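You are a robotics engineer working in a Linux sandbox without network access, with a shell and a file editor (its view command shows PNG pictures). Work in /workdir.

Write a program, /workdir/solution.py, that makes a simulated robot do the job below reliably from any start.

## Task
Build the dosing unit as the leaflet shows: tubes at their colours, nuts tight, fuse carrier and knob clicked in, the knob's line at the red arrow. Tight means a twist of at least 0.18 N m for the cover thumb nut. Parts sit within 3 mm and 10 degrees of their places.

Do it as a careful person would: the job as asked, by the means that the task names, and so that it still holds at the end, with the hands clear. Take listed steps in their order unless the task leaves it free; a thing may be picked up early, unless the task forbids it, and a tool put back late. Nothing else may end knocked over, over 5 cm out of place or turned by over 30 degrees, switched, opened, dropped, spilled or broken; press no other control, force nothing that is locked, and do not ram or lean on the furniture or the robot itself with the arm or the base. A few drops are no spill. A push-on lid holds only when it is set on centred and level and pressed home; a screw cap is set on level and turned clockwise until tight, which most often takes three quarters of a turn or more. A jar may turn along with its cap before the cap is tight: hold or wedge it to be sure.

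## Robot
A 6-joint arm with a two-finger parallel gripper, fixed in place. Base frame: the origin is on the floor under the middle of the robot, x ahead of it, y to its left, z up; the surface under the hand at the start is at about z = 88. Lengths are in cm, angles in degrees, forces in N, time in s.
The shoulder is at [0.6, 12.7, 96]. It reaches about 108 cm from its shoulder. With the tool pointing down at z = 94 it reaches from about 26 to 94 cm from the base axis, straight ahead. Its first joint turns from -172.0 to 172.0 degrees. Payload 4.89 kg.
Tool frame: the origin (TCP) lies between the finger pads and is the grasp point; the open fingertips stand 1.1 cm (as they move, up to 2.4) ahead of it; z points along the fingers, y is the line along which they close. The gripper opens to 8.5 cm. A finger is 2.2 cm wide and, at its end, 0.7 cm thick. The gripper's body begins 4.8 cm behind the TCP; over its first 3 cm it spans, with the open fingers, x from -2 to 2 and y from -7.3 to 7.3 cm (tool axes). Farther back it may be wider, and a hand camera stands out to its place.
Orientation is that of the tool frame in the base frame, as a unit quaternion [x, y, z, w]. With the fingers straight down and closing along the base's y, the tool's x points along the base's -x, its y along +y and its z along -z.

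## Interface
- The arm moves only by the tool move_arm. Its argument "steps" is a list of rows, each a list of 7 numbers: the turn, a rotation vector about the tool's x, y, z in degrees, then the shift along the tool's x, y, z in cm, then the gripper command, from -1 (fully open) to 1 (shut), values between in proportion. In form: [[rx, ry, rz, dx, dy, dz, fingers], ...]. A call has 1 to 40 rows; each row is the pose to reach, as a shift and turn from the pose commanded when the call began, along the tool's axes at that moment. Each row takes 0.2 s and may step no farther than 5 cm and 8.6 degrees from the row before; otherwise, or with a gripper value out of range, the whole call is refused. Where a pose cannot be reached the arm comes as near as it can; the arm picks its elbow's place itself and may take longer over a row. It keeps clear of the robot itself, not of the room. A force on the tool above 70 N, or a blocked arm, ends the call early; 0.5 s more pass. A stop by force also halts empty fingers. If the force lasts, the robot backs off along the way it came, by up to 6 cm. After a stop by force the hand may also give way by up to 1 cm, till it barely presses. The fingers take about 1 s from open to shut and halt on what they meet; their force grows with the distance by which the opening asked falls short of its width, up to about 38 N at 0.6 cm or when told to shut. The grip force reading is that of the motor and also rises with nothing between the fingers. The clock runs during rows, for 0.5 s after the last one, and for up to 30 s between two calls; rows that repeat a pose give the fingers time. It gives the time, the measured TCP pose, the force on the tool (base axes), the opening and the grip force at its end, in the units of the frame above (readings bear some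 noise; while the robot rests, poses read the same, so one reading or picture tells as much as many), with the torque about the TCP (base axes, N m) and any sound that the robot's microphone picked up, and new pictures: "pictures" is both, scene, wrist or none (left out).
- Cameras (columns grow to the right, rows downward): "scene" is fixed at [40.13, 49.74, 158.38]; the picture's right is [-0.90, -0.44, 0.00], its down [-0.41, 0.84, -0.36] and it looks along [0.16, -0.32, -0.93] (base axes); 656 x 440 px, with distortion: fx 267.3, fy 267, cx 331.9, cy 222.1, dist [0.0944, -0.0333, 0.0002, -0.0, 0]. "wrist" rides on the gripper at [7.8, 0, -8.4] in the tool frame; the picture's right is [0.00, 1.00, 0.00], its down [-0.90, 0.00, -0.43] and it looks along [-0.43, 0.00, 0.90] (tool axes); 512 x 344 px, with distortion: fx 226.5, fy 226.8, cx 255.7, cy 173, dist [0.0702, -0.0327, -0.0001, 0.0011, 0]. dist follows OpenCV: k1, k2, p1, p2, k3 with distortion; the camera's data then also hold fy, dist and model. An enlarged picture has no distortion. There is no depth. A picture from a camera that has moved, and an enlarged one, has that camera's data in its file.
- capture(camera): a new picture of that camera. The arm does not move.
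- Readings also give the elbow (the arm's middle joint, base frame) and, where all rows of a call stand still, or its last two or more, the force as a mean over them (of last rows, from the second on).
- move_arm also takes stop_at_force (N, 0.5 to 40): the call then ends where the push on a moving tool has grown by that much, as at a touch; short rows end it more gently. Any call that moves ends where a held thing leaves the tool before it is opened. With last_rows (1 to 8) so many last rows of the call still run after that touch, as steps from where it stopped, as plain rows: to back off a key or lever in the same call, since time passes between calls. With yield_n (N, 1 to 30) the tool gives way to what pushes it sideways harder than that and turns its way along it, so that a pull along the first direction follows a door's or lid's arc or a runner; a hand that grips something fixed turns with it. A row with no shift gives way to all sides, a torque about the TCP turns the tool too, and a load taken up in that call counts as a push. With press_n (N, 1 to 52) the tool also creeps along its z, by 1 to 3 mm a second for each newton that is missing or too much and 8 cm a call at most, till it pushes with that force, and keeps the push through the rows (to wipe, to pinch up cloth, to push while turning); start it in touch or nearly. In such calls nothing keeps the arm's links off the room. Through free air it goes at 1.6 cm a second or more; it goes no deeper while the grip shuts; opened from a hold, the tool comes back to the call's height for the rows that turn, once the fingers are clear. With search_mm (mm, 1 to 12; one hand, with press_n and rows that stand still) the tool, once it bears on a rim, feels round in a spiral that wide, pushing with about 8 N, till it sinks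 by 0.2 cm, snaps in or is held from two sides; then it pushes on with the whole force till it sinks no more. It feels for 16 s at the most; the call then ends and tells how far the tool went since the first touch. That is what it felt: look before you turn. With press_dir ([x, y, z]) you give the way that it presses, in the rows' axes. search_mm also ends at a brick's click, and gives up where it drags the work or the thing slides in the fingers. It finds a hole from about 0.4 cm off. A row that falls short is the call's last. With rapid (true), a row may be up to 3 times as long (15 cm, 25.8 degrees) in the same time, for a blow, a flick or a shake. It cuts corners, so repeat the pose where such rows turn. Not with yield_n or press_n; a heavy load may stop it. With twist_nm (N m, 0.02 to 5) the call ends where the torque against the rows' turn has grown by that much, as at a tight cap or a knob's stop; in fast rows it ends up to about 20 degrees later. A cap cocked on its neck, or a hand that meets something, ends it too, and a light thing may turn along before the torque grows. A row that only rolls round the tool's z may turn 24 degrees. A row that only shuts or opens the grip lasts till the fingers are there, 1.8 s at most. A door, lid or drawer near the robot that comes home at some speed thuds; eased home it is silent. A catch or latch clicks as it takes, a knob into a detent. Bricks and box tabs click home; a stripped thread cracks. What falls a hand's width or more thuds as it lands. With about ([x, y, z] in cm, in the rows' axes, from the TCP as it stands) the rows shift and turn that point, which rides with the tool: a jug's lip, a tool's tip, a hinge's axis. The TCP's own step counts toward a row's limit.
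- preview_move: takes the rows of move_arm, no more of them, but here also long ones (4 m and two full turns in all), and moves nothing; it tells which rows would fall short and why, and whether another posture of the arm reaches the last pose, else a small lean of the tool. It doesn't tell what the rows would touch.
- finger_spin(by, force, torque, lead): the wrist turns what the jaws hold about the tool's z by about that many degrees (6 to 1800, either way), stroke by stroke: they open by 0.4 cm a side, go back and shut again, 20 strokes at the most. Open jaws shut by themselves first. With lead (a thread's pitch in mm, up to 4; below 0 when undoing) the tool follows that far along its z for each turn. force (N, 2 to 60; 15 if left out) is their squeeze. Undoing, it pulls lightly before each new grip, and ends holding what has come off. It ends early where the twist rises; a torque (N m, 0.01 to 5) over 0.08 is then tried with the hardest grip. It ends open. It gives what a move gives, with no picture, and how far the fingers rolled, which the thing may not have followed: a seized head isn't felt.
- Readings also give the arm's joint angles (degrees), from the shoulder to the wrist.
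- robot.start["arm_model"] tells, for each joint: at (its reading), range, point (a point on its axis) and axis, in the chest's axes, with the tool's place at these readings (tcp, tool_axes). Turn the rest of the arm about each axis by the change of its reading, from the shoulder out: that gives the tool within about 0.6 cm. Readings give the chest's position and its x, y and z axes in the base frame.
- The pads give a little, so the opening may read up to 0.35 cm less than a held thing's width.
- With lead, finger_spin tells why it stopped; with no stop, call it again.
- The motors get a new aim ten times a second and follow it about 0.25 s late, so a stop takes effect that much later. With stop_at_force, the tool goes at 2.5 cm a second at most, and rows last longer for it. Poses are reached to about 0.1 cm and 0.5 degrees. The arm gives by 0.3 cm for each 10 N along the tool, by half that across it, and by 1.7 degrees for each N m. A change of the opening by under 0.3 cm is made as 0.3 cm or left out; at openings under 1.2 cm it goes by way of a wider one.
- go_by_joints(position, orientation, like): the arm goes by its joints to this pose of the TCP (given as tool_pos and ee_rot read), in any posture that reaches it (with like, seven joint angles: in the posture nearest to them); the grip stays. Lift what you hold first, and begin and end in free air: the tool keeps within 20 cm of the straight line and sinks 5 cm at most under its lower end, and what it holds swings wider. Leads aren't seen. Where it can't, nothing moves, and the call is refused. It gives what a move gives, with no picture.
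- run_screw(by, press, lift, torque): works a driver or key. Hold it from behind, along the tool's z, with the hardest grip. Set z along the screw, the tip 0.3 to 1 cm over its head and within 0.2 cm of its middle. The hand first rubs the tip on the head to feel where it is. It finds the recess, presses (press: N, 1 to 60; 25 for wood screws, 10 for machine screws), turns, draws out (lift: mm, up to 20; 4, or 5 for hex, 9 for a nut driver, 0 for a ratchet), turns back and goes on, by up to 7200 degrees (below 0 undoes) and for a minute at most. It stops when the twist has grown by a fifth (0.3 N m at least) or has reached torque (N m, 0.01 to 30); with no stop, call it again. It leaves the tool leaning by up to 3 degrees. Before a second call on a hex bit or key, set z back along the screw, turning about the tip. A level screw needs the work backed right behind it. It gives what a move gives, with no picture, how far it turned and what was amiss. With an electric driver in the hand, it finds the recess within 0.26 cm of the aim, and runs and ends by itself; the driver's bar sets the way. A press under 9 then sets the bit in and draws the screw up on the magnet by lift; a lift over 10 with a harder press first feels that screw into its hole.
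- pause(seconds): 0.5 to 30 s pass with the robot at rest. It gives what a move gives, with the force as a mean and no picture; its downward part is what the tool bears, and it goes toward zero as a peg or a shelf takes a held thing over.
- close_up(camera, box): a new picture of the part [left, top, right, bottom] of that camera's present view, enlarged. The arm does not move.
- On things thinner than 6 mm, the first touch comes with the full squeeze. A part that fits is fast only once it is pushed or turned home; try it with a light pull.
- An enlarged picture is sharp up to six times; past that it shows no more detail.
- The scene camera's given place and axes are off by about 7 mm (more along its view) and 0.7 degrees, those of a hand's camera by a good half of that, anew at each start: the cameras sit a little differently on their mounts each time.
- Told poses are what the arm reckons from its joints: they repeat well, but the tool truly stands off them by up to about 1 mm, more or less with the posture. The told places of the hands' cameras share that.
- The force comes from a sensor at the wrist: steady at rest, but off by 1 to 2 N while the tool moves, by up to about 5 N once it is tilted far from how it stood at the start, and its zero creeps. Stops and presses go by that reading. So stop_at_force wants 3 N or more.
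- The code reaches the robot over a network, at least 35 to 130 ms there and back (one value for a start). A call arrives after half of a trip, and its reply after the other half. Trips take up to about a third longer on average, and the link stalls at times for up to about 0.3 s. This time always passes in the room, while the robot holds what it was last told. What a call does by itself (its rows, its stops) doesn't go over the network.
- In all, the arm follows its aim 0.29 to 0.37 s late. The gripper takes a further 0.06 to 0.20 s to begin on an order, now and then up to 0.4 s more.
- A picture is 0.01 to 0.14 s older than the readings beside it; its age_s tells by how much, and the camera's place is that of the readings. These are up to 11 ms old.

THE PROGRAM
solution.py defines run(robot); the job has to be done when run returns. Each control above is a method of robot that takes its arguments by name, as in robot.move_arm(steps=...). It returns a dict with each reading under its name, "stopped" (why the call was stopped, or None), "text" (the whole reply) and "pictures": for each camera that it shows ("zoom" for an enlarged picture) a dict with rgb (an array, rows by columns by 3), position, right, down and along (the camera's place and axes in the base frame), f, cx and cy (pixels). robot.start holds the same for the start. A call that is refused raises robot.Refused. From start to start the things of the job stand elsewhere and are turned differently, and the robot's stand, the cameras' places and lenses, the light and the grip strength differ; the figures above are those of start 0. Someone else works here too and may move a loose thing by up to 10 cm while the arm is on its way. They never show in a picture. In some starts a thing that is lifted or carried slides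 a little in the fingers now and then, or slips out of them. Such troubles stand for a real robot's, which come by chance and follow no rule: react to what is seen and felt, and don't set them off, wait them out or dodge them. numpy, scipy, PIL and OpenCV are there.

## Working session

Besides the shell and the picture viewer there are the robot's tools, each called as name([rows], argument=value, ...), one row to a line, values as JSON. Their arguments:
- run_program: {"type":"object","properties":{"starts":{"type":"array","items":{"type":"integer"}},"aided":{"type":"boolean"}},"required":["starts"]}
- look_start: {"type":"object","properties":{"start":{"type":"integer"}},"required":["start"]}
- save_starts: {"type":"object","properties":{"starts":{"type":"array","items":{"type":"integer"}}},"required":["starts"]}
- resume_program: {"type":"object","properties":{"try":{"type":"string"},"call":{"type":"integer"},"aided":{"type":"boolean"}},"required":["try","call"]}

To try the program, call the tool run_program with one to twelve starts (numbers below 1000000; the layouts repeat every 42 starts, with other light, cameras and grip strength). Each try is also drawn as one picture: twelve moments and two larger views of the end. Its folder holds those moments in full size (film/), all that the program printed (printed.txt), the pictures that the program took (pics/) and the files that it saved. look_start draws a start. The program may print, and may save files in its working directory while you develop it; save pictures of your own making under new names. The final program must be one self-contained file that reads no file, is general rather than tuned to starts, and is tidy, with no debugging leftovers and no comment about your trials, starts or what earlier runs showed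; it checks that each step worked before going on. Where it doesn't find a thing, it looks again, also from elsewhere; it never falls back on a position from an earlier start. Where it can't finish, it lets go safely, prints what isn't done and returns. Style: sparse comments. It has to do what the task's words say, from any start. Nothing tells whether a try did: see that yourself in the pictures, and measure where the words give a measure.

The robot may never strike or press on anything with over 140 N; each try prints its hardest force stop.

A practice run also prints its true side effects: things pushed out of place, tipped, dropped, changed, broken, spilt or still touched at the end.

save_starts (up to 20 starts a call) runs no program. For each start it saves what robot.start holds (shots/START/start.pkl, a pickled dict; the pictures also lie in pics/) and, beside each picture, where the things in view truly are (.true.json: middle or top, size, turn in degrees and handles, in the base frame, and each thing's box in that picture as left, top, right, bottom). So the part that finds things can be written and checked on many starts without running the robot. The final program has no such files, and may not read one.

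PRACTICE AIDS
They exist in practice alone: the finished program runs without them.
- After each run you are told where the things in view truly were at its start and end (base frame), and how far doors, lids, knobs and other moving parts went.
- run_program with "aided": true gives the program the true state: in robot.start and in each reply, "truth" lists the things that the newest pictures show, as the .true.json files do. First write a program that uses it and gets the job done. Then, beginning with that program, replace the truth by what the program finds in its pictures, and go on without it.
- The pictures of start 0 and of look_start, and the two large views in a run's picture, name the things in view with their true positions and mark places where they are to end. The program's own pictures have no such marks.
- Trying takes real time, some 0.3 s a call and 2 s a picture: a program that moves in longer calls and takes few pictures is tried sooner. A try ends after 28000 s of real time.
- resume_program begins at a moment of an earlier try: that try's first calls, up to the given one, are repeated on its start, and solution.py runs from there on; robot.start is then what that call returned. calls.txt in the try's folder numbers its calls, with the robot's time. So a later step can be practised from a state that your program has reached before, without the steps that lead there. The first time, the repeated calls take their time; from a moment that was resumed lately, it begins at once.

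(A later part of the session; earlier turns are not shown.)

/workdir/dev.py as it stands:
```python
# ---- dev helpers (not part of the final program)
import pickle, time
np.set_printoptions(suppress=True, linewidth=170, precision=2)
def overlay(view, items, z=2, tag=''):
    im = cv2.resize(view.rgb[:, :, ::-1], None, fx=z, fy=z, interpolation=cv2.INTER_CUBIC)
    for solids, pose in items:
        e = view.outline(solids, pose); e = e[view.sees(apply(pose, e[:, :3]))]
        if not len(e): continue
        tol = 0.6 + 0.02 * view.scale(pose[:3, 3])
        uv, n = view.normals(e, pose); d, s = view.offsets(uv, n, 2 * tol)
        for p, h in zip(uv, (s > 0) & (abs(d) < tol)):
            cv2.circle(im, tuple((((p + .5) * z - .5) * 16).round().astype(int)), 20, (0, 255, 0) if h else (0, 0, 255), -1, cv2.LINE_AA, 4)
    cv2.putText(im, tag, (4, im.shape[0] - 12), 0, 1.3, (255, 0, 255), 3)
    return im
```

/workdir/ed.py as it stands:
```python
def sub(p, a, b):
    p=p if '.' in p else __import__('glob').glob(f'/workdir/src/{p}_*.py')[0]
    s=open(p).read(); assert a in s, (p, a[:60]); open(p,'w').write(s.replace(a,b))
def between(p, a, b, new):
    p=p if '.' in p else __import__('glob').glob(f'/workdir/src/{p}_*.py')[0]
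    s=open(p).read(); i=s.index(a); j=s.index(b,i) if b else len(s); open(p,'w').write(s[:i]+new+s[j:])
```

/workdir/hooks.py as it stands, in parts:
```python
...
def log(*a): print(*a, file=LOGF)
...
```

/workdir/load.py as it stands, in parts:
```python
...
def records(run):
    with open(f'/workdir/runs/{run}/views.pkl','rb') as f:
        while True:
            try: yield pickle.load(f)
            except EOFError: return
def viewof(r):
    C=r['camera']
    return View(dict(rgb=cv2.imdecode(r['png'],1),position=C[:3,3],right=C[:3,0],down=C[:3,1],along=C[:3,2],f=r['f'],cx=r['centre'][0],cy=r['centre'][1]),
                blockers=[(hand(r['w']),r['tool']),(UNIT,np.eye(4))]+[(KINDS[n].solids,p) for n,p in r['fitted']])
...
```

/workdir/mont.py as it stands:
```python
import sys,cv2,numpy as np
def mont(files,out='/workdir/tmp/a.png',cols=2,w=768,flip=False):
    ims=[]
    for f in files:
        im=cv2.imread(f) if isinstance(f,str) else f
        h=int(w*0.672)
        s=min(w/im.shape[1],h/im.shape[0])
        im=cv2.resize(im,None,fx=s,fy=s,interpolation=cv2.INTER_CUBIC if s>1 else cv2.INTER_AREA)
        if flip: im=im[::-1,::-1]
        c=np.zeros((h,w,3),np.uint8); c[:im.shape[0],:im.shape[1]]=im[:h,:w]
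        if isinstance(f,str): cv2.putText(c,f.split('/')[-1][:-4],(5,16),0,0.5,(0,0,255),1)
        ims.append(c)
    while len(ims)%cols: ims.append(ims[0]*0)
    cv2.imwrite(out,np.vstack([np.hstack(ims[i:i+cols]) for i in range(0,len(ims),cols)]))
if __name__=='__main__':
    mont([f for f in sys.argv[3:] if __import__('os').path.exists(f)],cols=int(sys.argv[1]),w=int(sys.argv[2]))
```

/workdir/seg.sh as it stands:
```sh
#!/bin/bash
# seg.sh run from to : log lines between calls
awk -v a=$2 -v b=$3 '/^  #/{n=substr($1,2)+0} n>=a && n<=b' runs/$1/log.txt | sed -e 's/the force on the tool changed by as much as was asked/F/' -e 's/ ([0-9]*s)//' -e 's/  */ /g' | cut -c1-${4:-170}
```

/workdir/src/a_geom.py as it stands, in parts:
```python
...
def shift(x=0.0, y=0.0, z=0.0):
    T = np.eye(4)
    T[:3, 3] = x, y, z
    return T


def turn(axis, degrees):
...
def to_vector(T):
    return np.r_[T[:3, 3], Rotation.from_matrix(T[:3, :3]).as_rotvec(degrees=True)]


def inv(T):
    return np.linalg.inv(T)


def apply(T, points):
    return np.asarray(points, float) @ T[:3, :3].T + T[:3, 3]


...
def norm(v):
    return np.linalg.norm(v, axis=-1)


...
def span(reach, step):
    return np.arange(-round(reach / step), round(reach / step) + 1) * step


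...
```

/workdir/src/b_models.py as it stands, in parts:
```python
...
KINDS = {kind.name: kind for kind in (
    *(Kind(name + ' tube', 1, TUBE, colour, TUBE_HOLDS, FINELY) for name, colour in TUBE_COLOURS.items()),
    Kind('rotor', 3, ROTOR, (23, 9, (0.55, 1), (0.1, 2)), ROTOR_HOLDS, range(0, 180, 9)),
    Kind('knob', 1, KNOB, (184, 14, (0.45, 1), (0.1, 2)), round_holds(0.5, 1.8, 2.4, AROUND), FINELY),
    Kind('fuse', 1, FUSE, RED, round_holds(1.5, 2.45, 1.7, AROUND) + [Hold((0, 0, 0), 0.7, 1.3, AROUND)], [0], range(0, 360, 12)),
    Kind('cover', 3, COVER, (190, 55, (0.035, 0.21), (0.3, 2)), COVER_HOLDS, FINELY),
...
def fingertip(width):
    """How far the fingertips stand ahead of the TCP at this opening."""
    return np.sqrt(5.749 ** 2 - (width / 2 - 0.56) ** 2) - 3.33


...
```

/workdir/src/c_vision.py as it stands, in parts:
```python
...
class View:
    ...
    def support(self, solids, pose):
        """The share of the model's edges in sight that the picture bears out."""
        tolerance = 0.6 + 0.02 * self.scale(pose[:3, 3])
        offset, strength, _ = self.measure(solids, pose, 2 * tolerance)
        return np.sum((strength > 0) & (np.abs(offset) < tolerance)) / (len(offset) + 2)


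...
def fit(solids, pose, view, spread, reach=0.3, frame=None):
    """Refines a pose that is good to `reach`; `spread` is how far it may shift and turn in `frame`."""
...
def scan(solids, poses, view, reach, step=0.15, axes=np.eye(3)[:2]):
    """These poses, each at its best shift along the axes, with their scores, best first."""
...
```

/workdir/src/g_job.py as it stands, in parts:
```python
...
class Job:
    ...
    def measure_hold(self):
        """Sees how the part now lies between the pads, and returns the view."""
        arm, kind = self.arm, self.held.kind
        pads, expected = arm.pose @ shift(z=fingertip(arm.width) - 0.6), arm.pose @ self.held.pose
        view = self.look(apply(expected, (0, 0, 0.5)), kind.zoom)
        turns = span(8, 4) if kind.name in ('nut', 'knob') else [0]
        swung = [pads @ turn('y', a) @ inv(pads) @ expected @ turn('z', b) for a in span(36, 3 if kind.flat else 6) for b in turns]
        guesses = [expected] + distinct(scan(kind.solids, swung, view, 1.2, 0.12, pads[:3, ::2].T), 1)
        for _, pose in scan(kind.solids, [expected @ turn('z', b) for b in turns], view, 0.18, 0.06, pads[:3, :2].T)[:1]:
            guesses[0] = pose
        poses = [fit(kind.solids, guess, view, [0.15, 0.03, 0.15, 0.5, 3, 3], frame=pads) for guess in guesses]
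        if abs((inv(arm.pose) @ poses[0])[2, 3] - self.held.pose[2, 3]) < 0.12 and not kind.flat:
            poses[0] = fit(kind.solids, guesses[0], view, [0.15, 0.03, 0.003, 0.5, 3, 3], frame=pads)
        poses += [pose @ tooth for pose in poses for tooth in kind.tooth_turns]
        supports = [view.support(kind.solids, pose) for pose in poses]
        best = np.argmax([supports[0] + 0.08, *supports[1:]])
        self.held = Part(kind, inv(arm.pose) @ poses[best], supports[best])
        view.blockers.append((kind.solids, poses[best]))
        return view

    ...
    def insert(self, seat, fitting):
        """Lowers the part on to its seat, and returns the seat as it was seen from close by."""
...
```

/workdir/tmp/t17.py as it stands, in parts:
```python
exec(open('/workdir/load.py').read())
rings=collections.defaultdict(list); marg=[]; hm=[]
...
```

```bash
cd /workdir && grep -h "^hold.*roller" runs/026_start266/log.txt; ./seg.sh 026_start266 322 327 170; python3 mont.py 3 600 runs/026_start266/o0334_hold_roller.jpg runs/026_start266/o0341_hold_roller.jpg runs/026_start266/o0357_hold_roller.jpg runs/026_start266/o0373_hold_roller.jpg $(ls runs/026_start266/o0*_hold_roller.jpg | head -2); cat src/c_vision.py
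```

```text
hold 124 roller [ 0.   -0.01  0.   -0.08  2.27 -0.59] 0.66
hold 239 roller [ 0.01  0.01  0.   -0.14  0.26 -0.05] 0.79
hold 255 roller [ 0.    0.01 -0.    0.24  0.09  2.05] 0.82
hold 271 roller [ 0.    0.01 -0.   -0.03  0.15  1.41] 0.77
hold 288 roller [-0.03  0.01 -0.    0.07  0.12  0.7 ] 0.83
hold 305 roller [ 0.18 -0.06 -0.03  0.   -2.67  0.15] 0.82
hold 320 roller [ 0.    0.02  0.   -0.01  0.4   1.57] 0.86
hold 334 roller [-0.21  0.02  0.31  0.04  3.51 -1.3 ] 0.74
hold 336 roller [-0.06 -0.01  0.    0.11  0.13 -0.32] 0.78
hold 341 roller [ 0.03  0.01 -0.   -0.06 -0.09 -1.11] 0.73
hold 346 roller [ 0.01  0.01  0.   -0.11  0.18 -1.2 ] 0.75
hold 351 roller [ 0.    0.    0.01  0.08  1.31 -0.87] 0.77
hold 357 roller [-0.16 -0.01  0.01 -0.39  1.49  0.66] 0.59
hold 373 roller [-0.05 -0.01  0.   -0.02  2.44  0.44] 0.52
 #322 t490 steps=8 stop_a=4 [-21.01 -1.92 -3.69] y-89 l60 j22 F[0.0, 2.7, 1.8] M-0.28 w1.67 g38.3 stopped in row 8: F
lowered 0.03
 #323 t492 steps=3 [-21. -1.91 -3.69] y-89 l60 j22 F[-0.4, 2.9, 1.0] M-0.3 w2.24 g0.1 
 #324 t493 steps=3 [-21.03 -1.84 0.32] y-89 l60 j22 F[0.1, 2.8, 0.1] M-0.27 w2.24 g0.0 
plan 1.0 w1.78 [-21. 0. -4.79] yaw-75 lean0 tip [-0. 0. 0.69] -> [ 1.8 -11.79 0.41] yaw-105.0 tilt0.0
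 #325 t497 steps=13 [-20.99 0. 1.12] y-75 l0 j45 F[-0.5, -0.1, 0.0] M-0.01 w4.77 g0.1 
examine 326 roller [-21. 0. -4.8] [-20.97 -0.01 -6.02] yaw-1.9 tilt0.0 0.81
anyhow 326 roller [-20.96 -0.01 -6. ] yaw-104.3 tilt0.4 0.81
plan 1.0 w1.78 [-20.97 -0.01 -4.79] yaw-62 lean0 tip [ 0. -0. 0.69] -> [ 1.8 -11.79 0.41] yaw60.0 tilt0.0
 #327 t500 steps=5 stop_a=10 [-20.98 -0.01 1.03] y-62 l0 j32 F[0.1, -0.5, -0.2] M0.0 w2.75 g0.0 
# ---------------------------------------------------------------- fitting models to pictures


def sample(image, uv, mode=cv2.INTER_LINEAR):
    return cv2.remap(image, np.float32(uv), None, mode)


class View:
    """An undistorted picture with its camera and the (solids, pose) pairs that block its sight."""

    def __init__(self, picture, origin=np.eye(4), mount=np.eye(4), blockers=()):
        axes = Rotation.from_matrix(np.array([picture[k] for k in ('right', 'down', 'along')]).T)
        told = from_vector(np.r_[picture['position'], axes.as_rotvec(degrees=True)])
        self.camera, self.blockers = inv(origin) @ told @ mount, list(blockers)
        self.rgb, self.f, self.centre = picture['rgb'], picture['f'], np.array([picture['cx'], picture['cy']])
        self.size = np.array(self.rgb.shape[1::-1])
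        self.smooth = cv2.GaussianBlur(np.float32(self.rgb), (0, 0), 1.0)
        self.gx, self.gy = cv2.Sobel(self.smooth, -1, 1, 0) / 8, cv2.Sobel(self.smooth, -1, 0, 1) / 8
        self.light = cv2.GaussianBlur(self.smooth.mean(2), (0, 0), 3) + 40

    @property
    def eye(self):
        return self.camera[:3, 3]

    def project(self, points):
        p = apply(inv(self.camera), points)
        return p[..., :2] / np.maximum(p[..., 2:], 1e-3) * self.f + self.centre

    def scale(self, point):
        """Pixels per cm at this point."""
        return self.f / norm(point - self.eye)

    def on_plane(self, pixel, z):
        ray = self.camera[:3, :3] @ np.r_[(pixel - self.centre) / self.f, 1]
        return self.eye + ray * (z - self.eye[2]) / min(ray[2], -1e-3)

    def colours(self, points):
        return sample(self.smooth, self.project(points)[None])

    def sees(self, points):
        uv = self.project(points)
        seen = ((uv > 4) & (uv < self.size - 5)).all(1)
        for solids, pose in self.blockers:
            seen[seen] = ~hidden(solids, apply(inv(pose), points[seen]), apply(inv(pose), self.eye))
        return seen

    def outline(self, solids, pose, spacing=5):
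        """The model's edges that face the camera, in its own frame."""
        eye = apply(inv(pose), self.eye)
        edges = np.vstack([s.edges(eye, spacing / self.scale(pose[:3, 3])) for s in solids if s.drawn])
        return edges[~hidden(solids, edges[:, :3], eye)]

    def normals(self, edges, pose):
        uv = self.project(apply(pose, edges[:, :3]))
        along = unit(self.project(apply(pose, edges[:, :3] + 0.01 * edges[:, 3:])) - uv)
        return uv, np.c_[-along[:, 1], along[:, 0]]

    def offsets(self, uv, normal, reach):
        """Distance in pixels to the likeliest edge along each normal, and that edge's strength."""
        steps, along = span(reach + 1, 0.5), np.c_[normal[:, 1], -normal[:, 0]]
        line = uv[:, None] + steps[:, None] * normal[:, None]
        gx, gy = (sum(sample(g, line + k * along[:, None], cv2.INTER_CUBIC) for k in (-1.5, 0, 1.5)) / 3
                  for g in (self.gx, self.gy))
        across, askew = (norm(gx * d[:, None, :1] + gy * d[:, None, 1:]) for d in (normal, along))
        strength = ((across - 1.5 * askew) / (sample(self.light, line) + 1e-3))[:, 1:-1]
        before, middle, after = across[:, :-2], across[:, 1:-1], across[:, 2:]
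        strength[(middle <= before) | (middle < after) | (strength < 0.012)] = 0
        best = np.arange(len(uv)), np.argmax(np.sqrt(strength) * np.exp(-0.85 * (steps[1:-1] / reach) ** 2), 1)
        a, b, c = before[best], middle[best], after[best]
        return steps[best[1] + 1] + np.clip(0.25 * (a - c) / (a - 2 * b + c - 1e-9), -0.5, 0.5), strength[best]

    def measure(self, solids, pose, reach):
        """Edge offsets, their weights, and their derivatives by the model's and the camera's pose."""
        edges = self.outline(solids, pose)
        edges = edges[self.sees(apply(pose, edges[:, :3]))]
        if not len(edges):
            return np.zeros(0), np.zeros(0), np.zeros((0, 12))
        uv, normal = self.normals(edges, pose)
        offset, strength = self.offsets(uv, normal, reach)
        relative = inv(self.camera) @ pose
        p = apply(relative, edges[:, :3])
        by_point = self.f / p[:, 2:] * np.c_[normal, -(normal * p[:, :2]).sum(1) / p[:, 2]]
        by_model = by_point @ relative[:3, :3]
        slope = np.c_[by_model, np.radians(np.cross(edges[:, :3], by_model)), -by_point, -np.radians(np.cross(p, by_point))]
        return offset, strength, slope

    def support(self, solids, pose):
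        """The share of the model's edges in sight that the picture bears out."""
        tolerance = 0.6 + 0.02 * self.scale(pose[:3, 3])
        offset, strength, _ = self.measure(solids, pose, 2 * tolerance)
        return np.sum((strength > 0) & (np.abs(offset) < tolerance)) / (len(offset) + 2)


def weights(offset, strength, reach):
    return np.minimum(strength / 0.06, 1) / (1 + (4 * offset / reach) ** 2) ** 2


def fit(solids, pose, view, spread, reach=0.3, frame=None):
    """Refines a pose that is good to `reach`; `spread` is how far it may shift and turn in `frame`."""
    frame = pose if frame is None else frame
    inside, moved, prior = inv(frame) @ pose, np.zeros(6), np.diag(np.array(spread, float) ** -2)
    carry = np.array([to_vector(inv(inside) @ from_vector(1e-4 * e) @ inside) / 1e-4 for e in np.eye(6)]).T
    for share in (1, 0.8, 0.6, 0.4, 0.25, 0.15, 0, 0):
        pixels = max(2.5, share * reach * view.scale(pose[:3, 3]))
        offset, strength, slope = view.measure(solids, pose, pixels)
        J = slope[:, :6] @ carry
        weighted = J.T * weights(offset, strength, pixels) * (2.5 / pixels) ** 2
        moved += np.linalg.solve(prior + weighted @ J, weighted @ offset - prior @ moved)
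        pose = frame @ from_vector(moved) @ inside
    return pose


def fit_mount(pose, views):
    """The unit's pose and the wrist camera's error of mounting, from views at several tilts."""
    H, g = np.diag(np.array([2, 2, 2, 0.001, 0.001, 2, 1, 1, 1, 1, 1, 1]) ** -2.0), np.zeros(12)
    jitter = np.diag(np.array([0.03, 0.03, 0.03, 0.1, 0.1, 0.1]) ** -2.0)
    for view in views:
        for _, seen in scan(UNIT, [pose @ shift(z=z) for z in span(0.8, 0.4)], view, 1.5)[:1]:
            seen = fit(UNIT, seen, view, [0.5, 0.5, 0.5, 1, 1, 1], 0.4)
            offset, strength, slope = view.measure(UNIT, seen, 2.5)
            own = slope.T * weights(offset, strength, 2.5) * 10 @ slope
            own -= own[:, 6:] @ np.linalg.solve(own[6:, 6:] + jitter, own[6:])
            H, g = H + own, g + own[:, :6] @ to_vector(inv(pose) @ seen)
    step = np.linalg.solve(H, g)
    return pose @ from_vector(step[:6]), from_vector(step[6:])


def edge_field(image, blur):
    """Edge directions as doubled-angle vectors, about 1 long on any clear edge."""
    image = cv2.GaussianBlur(image, (0, 0), blur)
    gx, gy = cv2.Sobel(image, -1, 1, 0) / 8, cv2.Sobel(image, -1, 0, 1) / 8
    xx, yy, xy = (gx * gx).sum(2), (gy * gy).sum(2), (gx * gy).sum(2)
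    size, faint = np.sqrt(xx + yy) + 1e-6, 0.05 * (image.mean(2) + 40) / np.hypot(1.3, blur)
    return np.float32(np.dstack([xx - yy, 2 * xy]) / (size * (size + faint))[..., None])


def doubled(normals):
    return np.c_[normals[:, 0] ** 2 - normals[:, 1] ** 2, 2 * normals[:, 0] * normals[:, 1]]


def scan(solids, poses, view, reach, step=0.15, axes=np.eye(3)[:2]):
    """These poses, each at its best shift along the axes, with their scores, best first."""
    field = edge_field(view.smooth, 0.5 * step * view.scale(poses[0][:3, 3]))
    shifts, found = grid(*[span(reach, step)] * len(axes)) @ axes, []
    for pose in poses:
        edges = view.outline(solids, pose, max(3, 0.35 * view.scale(pose[:3, 3])))
        count = len(edges)
        edges = edges[view.sees(apply(pose, edges[:, :3]))]
        if len(edges) > 8:
            values = sample(field, view.project(apply(pose, edges[:, :3]) + shifts[:, None]))
            score = (values * doubled(view.normals(edges, pose)[1])).sum((1, 2)) / (max(len(edges), count / 2) + 5)
            found.append((score.max(), shift(*shifts[score.argmax()]) @ pose))
    return sorted(found, key=lambda f: -f[0])


def scan_all_turns(kind, view, point):
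    """Poses of a part that lies anyhow about a point, with their scores, best first."""
    cell, half, reach = max(kind.radius / 20, 0.12), 32, 12
    ray = point - view.eye
    right = unit(np.cross(view.camera[:3, 1], ray))
    axes = dict(right=right, down=np.cross(unit(ray), right), along=unit(ray))
    steps = span((half + reach) * cell, cell / 3)
    plane = point + grid(steps, steps) @ [axes['down'], right]
    patch = View(dict(axes, position=view.eye, f=norm(ray) / cell, cx=0, cy=0,
                      rgb=sample(view.smooth, view.project(plane).reshape(len(steps), -1, 2))))
    seen = ndimage.minimum_filter(view.sees(plane).reshape(len(steps), -1), 9)
    field = (edge_field(patch.smooth, 1.7) * seen[..., None])[::3, ::3]
    windows = np.lib.stride_tricks.sliding_window_view(field, (2 * reach + 1,) * 2, (0, 1))
    shifted = windows.reshape(-1, (2 * reach + 1) ** 2)
    # Rolls about the line of sight and changes of distance are complex factors on the outline.
    factors, found = np.outer(np.exp(1j * np.radians(range(0, 360, 6))), [0.93, 1, 1.07, 1.15]).reshape(-1, 1), []
    for pitch in (pitch for pitch in range(6, 180, 12) if abs(pitch - 90) > 20 or not kind.flat):
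        for yaw in kind.looks[::int(len(kind.looks) / 32 / np.sin(np.radians(pitch))) + 1]:
            model = turn('y', pitch) @ turn('z', yaw) @ shift(*-kind.middle)
            pose = patch.camera @ shift(z=norm(ray)) @ model
            uv, normal = (v @ [1, 1j] for v in patch.normals(patch.outline(kind.solids, pose, 1.5), pose))
            at, values = (factors * uv).ravel(), (factors / abs(factors) * normal) ** 2 / (len(uv) + 15)
            row, column = (np.int32(np.clip(np.round(v) + half, 0, 2 * half)) for v in (at.imag, at.real))
            index = 2 * (row * (2 * half + 1) + column)[:, None] + [0, 1]
            scores = sparse.csr_matrix((np.float32(values.view(float)).ravel(), index.ravel(), np.arange(len(factors) + 1) * 2 * len(uv)),
                                       (len(factors), len(shifted))) @ shifted
            k, i, j = np.unravel_index(scores.argmax(), (len(factors), *windows.shape[3:]))
            place = shift(*np.array([(j - reach) * cell, (i - reach) * cell, norm(ray)]) / abs(factors[k]))
            found.append((scores.max(), patch.camera @ place @ turn('z', np.angle(factors[k, 0], True)) @ model))
    return sorted(found, key=lambda f: -f[0])


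def peaks(score, least, spacing):
    found = np.argwhere((score > least) & (score == ndimage.maximum_filter(score, spacing)))
    return found[np.argsort(-score[tuple(found.T)])]


def spot_outlines(view, outlines, z, least, cell=0.15):
    """Places on a level plane where one of these flat outlines shows."""
    axis = span(36, cell)
    plane = (grid(axis, axis, [z]) + [*view.eye[:2], 0]).reshape(len(axis), -1, 3)
    uv = view.project(plane)
    inside = ndimage.minimum_filter(((uv > 0) & (uv < view.size - 1)).all(2), 7)
    window = ndimage.find_objects(np.uint8(inside))[0]
    field, best = edge_field(sample(view.smooth, uv[window]), 1.0) * inside[window][..., None], 0
    for edges in outlines:
        cells = np.int32(np.round(edges[:, :2] / cell))
        half = np.abs(cells).max()
        kernel = np.zeros((2 * half + 1, 2 * half + 1, 2), np.float32)
        np.add.at(kernel, tuple(cells.T + half), doubled(edges[:, 3:5] * [1, -1]) / len(edges))
        best = np.maximum(best, sum(cv2.filter2D(field[..., k], -1, kernel[..., k], borderType=cv2.BORDER_CONSTANT)
                                    for k in (0, 1)))
    return [plane[window][i, j] for i, j in peaks(best, least, 2 * half)[:25]]


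def tinted(image, colour):
    """Which pixels of a white-balanced image have this colour."""
    hue, saturation, value = cv2.split(cv2.cvtColor(image, cv2.COLOR_RGB2HSV))
    middle, tolerance, (s0, s1), (v0, v1) = colour
    return (np.abs(wrap(hue - middle)) <= tolerance) & (s0 <= saturation) & (saturation <= s1) & (v0 <= value) & (value <= v1)


def spot_unit(view, height):
    """Where the dark pump housings on their light case match the picture best."""
    cell = 0.5
    xs, ys = np.arange(-10.5, 5.1, cell), span(17, cell)
    plan = grid(xs, ys, [0.5])
    dark = np.any([solid.contains(plan) for solid in bodies(UNIT)], 0)
    template = cv2.GaussianBlur(np.float32(~dark).reshape(len(xs), -1), (0, 0), 1.2)
    axis = span(110, cell)
    floor, grey, found = grid(axis, axis, [1]), view.smooth.mean(2), []
    for yaw in range(-90, 91, 5):
        frame = shift(z=height) @ turn('z', yaw)
        image = sample(grey, view.project(apply(frame, floor)).reshape(len(axis), -1, 2))
        score = cv2.matchTemplate(cv2.GaussianBlur(image, (0, 0), 0.8), template, cv2.TM_CCOEFF_NORMED)
        score[cv2.matchTemplate(np.float32(image == 0), np.ones_like(template), cv2.TM_CCORR) > 0.2 * template.size] = 0
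        i, j = np.unravel_index(score.argmax(), score.shape)
        found.append((score[i, j], frame @ shift(axis[i] - xs[0], axis[j] - ys[0])))
    return max(found, key=lambda f: f[0])
```

View /workdir/tmp/a.png

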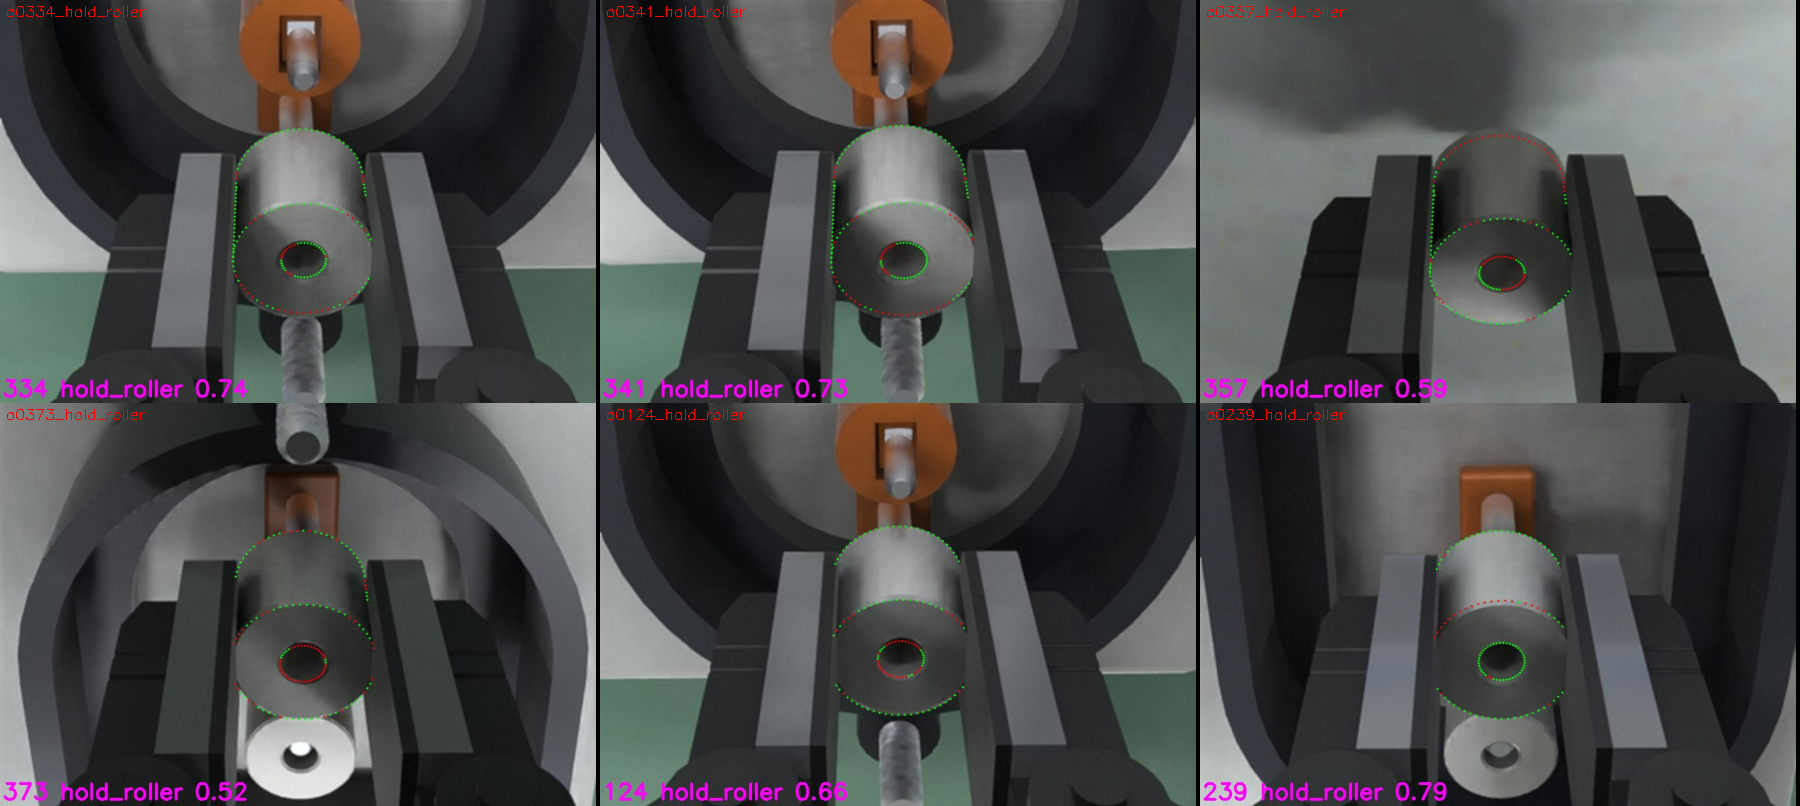

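```bash
cd /workdir && cat > tmp/t21.py <<'E'
import glob,re,numpy as np
tot={}
for f in sorted(glob.glob('runs/02[0-9]_*/log.txt')+glob.glob('runs/01[89]_*/log.txt')):
    L=open(f).read().split('\n')
    for i,l in enumerate(L):
        m=re.match(r'hold (\d+) (.*?) \[(.*)\] ([\d.]+)',l)
        if m:
            d=np.array(m[3].split(),float); k=m[2].split()[-1]; tot.setdefault(k,[]).append(float(m[4]))
            if np.linalg.norm(d[:3])>.22 and k not in('cover','tube'):
                low=next((x for x in L[i:i+14] if x.startswith('lowered')),'')
                print(f[5:17],m[1],k,d[[0,2,4]],m[4],low)
for k,v in tot.items(): print(k,len(v),np.percentile(v,[0,1,5,50]).round(2))
E
python3 tmp/t21.py
```

```text
022_start152 157 roller [-0.21  0.29  2.63] 0.72 lowered -0.01
022_start152 176 roller [-0.07 -0.26  0.89] 0.75 lowered -0.04
023_start173 208 roller [-0.15  0.21  3.03] 0.8 lowered 1.32
023_start188 282 roller [-0.58 -1.03 45.68] 0.73 lowered 0.67
023_start188 287 roller [0.14 0.57 2.04] 0.35 lowered 0.67
023_start199 653 fuse [-0.15  0.14 -0.  ] 0.75 lowered -0.07
023_start204 104 rotor [-0.02  0.24 -0.06] 0.8 lowered 0.02
025_start213 115 roller [-0.64  0.99  6.2 ] 0.67 lowered 0.53
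025_start213 138 roller [ 0.34 -0.58 -2.42] 0.95 lowered -0.12
026_start266 334 roller [-0.21  0.31  3.51] 0.74 lowered 1.43
026_start277 99 rotor [-0.13  0.18  0.24] 0.83 lowered 0.05
026_start277 179 roller [-0.23  0.01  2.03] 0.76 lowered 0.08
026_start277 368 knob [-0.2   0.73 -0.94] 0.95 lowered 0.02
rotor 135 [0.71 0.71 0.73 0.8 ]
roller 375 [0.35 0.58 0.62 0.8 ]
tube 168 [0.45 0.47 0.73 0.88]
cover 140 [0.54 0.55 0.6  0.68]
nut 189 [0.31 0.79 0.81 0.88]
knob 101 [0.6  0.66 0.78 0.91]
fuse 129 [0.62 0.64 0.66 0.76]
```

```bash
cd /workdir && ls -la runs/*/views.pkl | awk '{print $5/1e6, $9}' | tail -30; cat > tmp/t22.py <<'E'
exec(open('/workdir/load.py').read())
import os
for run in sys.argv[1:]:
    run=os.path.basename(run)
    if not os.path.exists(f'runs/{run}/views.pkl'): continue
    for r in records(run):
        if not r['tag'].startswith('hold'): continue
        kind=KINDS[r['kind']]
        if kind.flat: continue
        view=viewof(r); tool=r['tool']; pads=tool@shift(z=fingertip(r['w'])-.6); expected=tool@r['before']
        turns = span(8, 4) if kind.name in ('nut', 'knob') else [0]
        g=scan(kind.solids, [expected @ turn('z', b) for b in turns], view, 0.18, 0.06, pads[:3, :2].T)[0][1]
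        free=fit(kind.solids,g,view,[0.15,0.03,0.15,0.5,3,3],frame=pads)
        def d(p): p=inv(tool)@p; return np.r_[(apply(p,kind.middle)-apply(r['before'],kind.middle))[[0,2]],to_vector(p@inv(r['before']))[4]]
        if abs(d(free)[1])>.12 or abs(d(tool@r['after'])[1])>.12:
            con=fit(kind.solids,g,view,[0.15,0.03,0.003,0.5,3,3],frame=pads)
            print(run,r['n'],kind.name,'con',d(con),f'{view.support(kind.solids,con):.2f}','free',d(free),f'{view.support(kind.solids,free):.2f}','used',d(tool@r['after']),r['tag'][-4:],flush=True)
E
export OMP_NUM_THREADS=1 OPENBLAS_NUM_THREADS=1; timeout 550 python3 tmp/t22.py runs/02[2-6]_*
```

```text
15.3812 runs/022_start134/views.pkl
24.123 runs/022_start138/views.pkl
17.2906 runs/022_start139/views.pkl
18.868 runs/022_start143/views.pkl
21.6785 runs/022_start147/views.pkl
21.2098 runs/022_start148/views.pkl
26.778 runs/022_start151/views.pkl
20.0185 runs/022_start152/views.pkl
18.8111 runs/022_start153/views.pkl
16.3417 runs/022_start162/views.pkl
22.9902 runs/022_start167/views.pkl
24.8917 runs/023_start168/views.pkl
34.4423 runs/023_start173/views.pkl
27.6936 runs/023_start181/views.pkl
38.5627 runs/023_start199/views.pkl
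31.8111 runs/023_start204/views.pkl
42.5651 runs/025_start211/views.pkl
19.3784 runs/025_start213/views.pkl
29.5353 runs/025_start215/views.pkl
18.8731 runs/025_start219/views.pkl
53.3444 runs/025_start224/views.pkl
186.547 runs/025_start229/views.pkl
33.5163 runs/025_start235/views.pkl
216.014 runs/025_start240/views.pkl
28.6026 runs/026_start253/views.pkl
31.3334 runs/026_start260/views.pkl
43.2937 runs/026_start266/views.pkl
22.0478 runs/026_start271/views.pkl
24.5118 runs/026_start277/views.pkl
23.322 runs/026_start282/views.pkl
022_start147 132 rotor con [-0.07 -0.   -2.12] 0.75 free [ 0.01 -0.13 -2.29] 0.78 used [ 0.01 -0.13 -2.29] 0.78
022_start152 157 roller con [-0.01  0.    2.18] 0.58 free [-0.04  0.05  2.29] 0.64 used [-0.21  0.29  2.63] 0.72
022_start152 159 roller con [0.01 0.   0.89] 0.75 free [ 0.12 -0.17 -0.39] 0.73 used [ 0.12 -0.17 -0.39] 0.73
022_start152 176 roller con [-0.27  0.01  3.18] 0.59 free [-0.07 -0.26  0.89] 0.75 used [-0.07 -0.26  0.89] 0.75
023_start173 208 roller con [ 0.01  0.   -0.02] 0.70 free [-0.03  0.05  0.4 ] 0.68 used [-0.15  0.21  3.03] 0.80
023_start173 410 nut con [0.08 0.01 0.45] 0.87 free [-0.01  0.14  1.78] 0.83 used [0.08 0.01 0.45] 0.87
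023_start199 653 fuse con [-0.06 -0.    0.58] 0.63 free [-0.15  0.14 -0.  ] 0.75 used [-0.15  0.14 -0.  ] 0.75
023_start204 104 rotor con [ 0.16 -0.    0.57] 0.68 free [-0.02  0.24 -0.06] 0.80 used [-0.02  0.24 -0.06] 0.80
023_start204 122 roller con [-0.03  0.    2.59] 0.69 free [-0.   -0.04  2.48] 0.68 used [ 0.07 -0.12 -0.07] 0.82
023_start204 149 roller con [-0.05  0.    0.33] 0.75 free [-0.15  0.12  2.65] 0.71 used [-0.15  0.12  2.65] 0.71
023_start204 209 roller con [-0.08  0.    2.2 ] 0.60 free [-0.15  0.13  2.54] 0.67 used [-0.15  0.13  2.54] 0.67
025_start213 115 roller con [-0.06 -0.    2.38] 0.58 free [-0.05 -0.02  2.34] 0.61 used [-0.64  0.99  6.2 ] 0.67
025_start213 122 roller con [0.   0.   0.06] 0.58 free [ 0.08 -0.12 -0.36] 0.58 used [ 0.08 -0.12 -0.36] 0.58
025_start213 132 roller con [-0.01 -0.   -0.17] 0.58 free [ 0.06 -0.12 -0.59] 0.58 used [ 0.06 -0.12 -0.59] 0.58
025_start213 138 roller con [-0.  -0.  -0.2] 0.66 free [ 0.08 -0.14 -0.64] 0.65 used [ 0.34 -0.58 -2.42] 0.95
025_start219 221 roller con [0.02 0.   2.09] 0.53 free [-0.08  0.15  2.58] 0.67 used [-0.08  0.15  2.58] 0.67
025_start219 237 roller con [-0.11  0.01  2.77] 0.75 free [-0.02 -0.15  2.13] 0.69 used [-0.02 -0.15  2.13] 0.69
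026_start266 334 roller con [ 0.01 -0.    0.25] 0.65 free [ 0.03 -0.03  0.04] 0.65 used [-0.21  0.31  3.51] 0.74
026_start266 635 knob con [-0.09  0.    0.72] 0.92 free [ 0.01 -0.17  0.1 ] 0.92 used [ 0.01 -0.17  0.1 ] 0.92
026_start266 724 fuse con [-0.   -0.    0.39] 0.78 free [-0.08  0.14 -0.68] 0.83 used [-0.   -0.    0.39] 0.78
026_start277 67 rotor con [ 0.15 -0.    0.16] 0.65 free [-0.    0.21 -0.06] 0.81 used [-0.    0.21 -0.06] 0.81
026_start277 99 rotor con [-0.01  0.   -0.71] 0.72 free [-0.13  0.18  0.24] 0.83 used [-0.13  0.18  0.24] 0.83
026_start277 368 knob con [ 0.22  0.   -0.72] 0.31 free [ 0.2   0.03 -0.89] 0.33 used [-0.2   0.73 -0.94] 0.95
026_start277 370 knob con [-0.02 -0.   -0.02] 0.91 free [ 0.09 -0.13  1.08] 0.91 used [ 0.09 -0.13  1.08] 0.91
```

```bash
cd /workdir && cat > tmp/e1.py <<'E'
import sys; sys.path.insert(0,'.')
from ed import *
sub('g',"best = np.argmax([supports[0] + 0.08, *supports[1:]])","best = np.argmax([supports[0] + (0.16 if kind.plain else 0.08), *supports[1:]])")
E
python3 tmp/e1.py; awk 'length>120{print FILENAME":"FNR": "length}' src/*.py | wc -l; awk 'length>120{print FILENAME":"FNR": "$0}' src/*.py; python3 -m pyflakes --version; python3 -m pycodestyle --version
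```

```text
23
src/b_models.py:30:          Mark(rectangle(-2.3, 0, 0.42, 1.38), 0), *(Ring(r, z, (x, 0)) for r, x in ((0.257, 0), (0.364, STUD)) for z in (0, 0.3))]
src/b_models.py:98: ROTOR_HOLDS = [Hold((0, 0, 0.7), 2, 1.6, (0, 180)), Hold((0, 0, 0.7), 1.8, 4.1, (-90, 90)), Hold((0, 0, 0), 0.35, 4.8, (-90, 90)),
src/b_models.py:106:     Kind('fuse', 1, FUSE, RED, round_holds(1.5, 2.45, 1.7, AROUND) + [Hold((0, 0, 0), 0.7, 1.3, AROUND)], [0], range(0, 360, 12)),
src/b_models.py:109:     Kind('roller', 6, ROLLER, (0, 180, (0, 0.14), (0.35, 2)), round_holds(0.8, 1.67, 1.78, AROUND), [0], range(-84, 90, 12)))}
src/c_vision.py:84:         slope = np.c_[by_model, np.radians(np.cross(edges[:, :3], by_model)), -by_point, -np.radians(np.cross(p, by_point))]
src/c_vision.py:180:             scores = sparse.csr_matrix((np.float32(values.view(float)).ravel(), index.ravel(), np.arange(len(factors) + 1) * 2 * len(uv)),
src/c_vision.py:215:     return (np.abs(wrap(hue - middle)) <= tolerance) & (s0 <= saturation) & (saturation <= s1) & (v0 <= value) & (value <= v1)
src/e_bench.py:111:             poses += distinct(scan(kind.solids, [on_housing @ turn('z', yaw) @ rest for yaw in kind.looks], view, 4, 0.2), 4)
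src/e_bench.py:113:             poses = [fit(kind.solids, pose, view, [0.5, 0.5, 0.5, 8, 8, 8], reach, pose @ shift(*kind.middle)) for pose in poses]
src/f_plan.py:169:                     best = Plan(totals.min(), part, poses[k], hold.width, min(hold.width + gap, OPEN), goals[totals.argmin()])
src/f_plan.py:184:     return [Rest(0, [kind.upright], 0), halfway, Rest(34, [kind.resting(turn('y', 8 * kind.flat) @ turn('x', 180))], 55)]
src/f_plan.py:249:         return min(best.cost, 25) + 150 * relief.blocked(points, way) + 20 * repeats + way @ unit(part.at - relief.shoulder)
src/f_plan.py:253:     tips = [down((0, 0, 0.25), yaw, lean) @ shift(z=-fingertip(0)) for yaw, lean in grid(range(0, 360, 30), span(30, 15))]
src/g_job.py:53:         white = np.median(view.colours(apply(guess, grid([-10.3, -9.3], [-15, -12, -9, -2, 0, 2, 9, 12, 15], [0]))), (0, 1))
src/g_job.py:54:         labels = [view.colours(apply(guess, grid(LABEL + span(0.6, 0.3), y + span(3, 0.2), [0]))) / white for y in PUMPS]
src/g_job.py:56:                       key=lambda names: sum(tinted(label, TUBE_COLOURS[name]).sum() for label, name in zip(labels, names)))
src/g_job.py:58:         for at, yaw, lean in (((-3, 5, 11), -70, 25), ((-2, 0, 10), 0, -15), ((-3, -5, 11), 70, 25), ((-1, 0, 11), 0, 20)):
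src/g_job.py:87:         if part.support < LIKELY or any(other.kind is kind and norm(other.at - part.at) < 1.55 for other in self.fitted):
src/g_job.py:112:         poses = np.array([down(part.at + (0, 0, rise), yaw, lean) for rise, yaw, lean in grid((7, 10), AROUND, (0, 20))])
src/g_job.py:152:             if not within(pose, np.eye(4), 0.15, 0.5) and view.support(UNIT, pose) > view.support(UNIT, np.eye(4)) + 0.15:
src/g_job.py:257:         swung = [pads @ turn('y', a) @ inv(pads) @ expected @ turn('z', b) for a in span(36, 3 if kind.flat else 6) for b in turns]
src/g_job.py:259:         for _, pose in scan(kind.solids, [expected @ turn('z', b) for b in turns], view, 0.18, 0.06, pads[:3, :2].T)[:1]:
src/g_job.py:383:         if norm(off[:3]) > 0.3 or norm(off[3:5]) > 6 or (abs(off[5]) > 9 and kind.name not in ('nut', 'roller', 'fuse')):
python3.13: No module named pyflakes
python3.13: No module named pycodestyle
```

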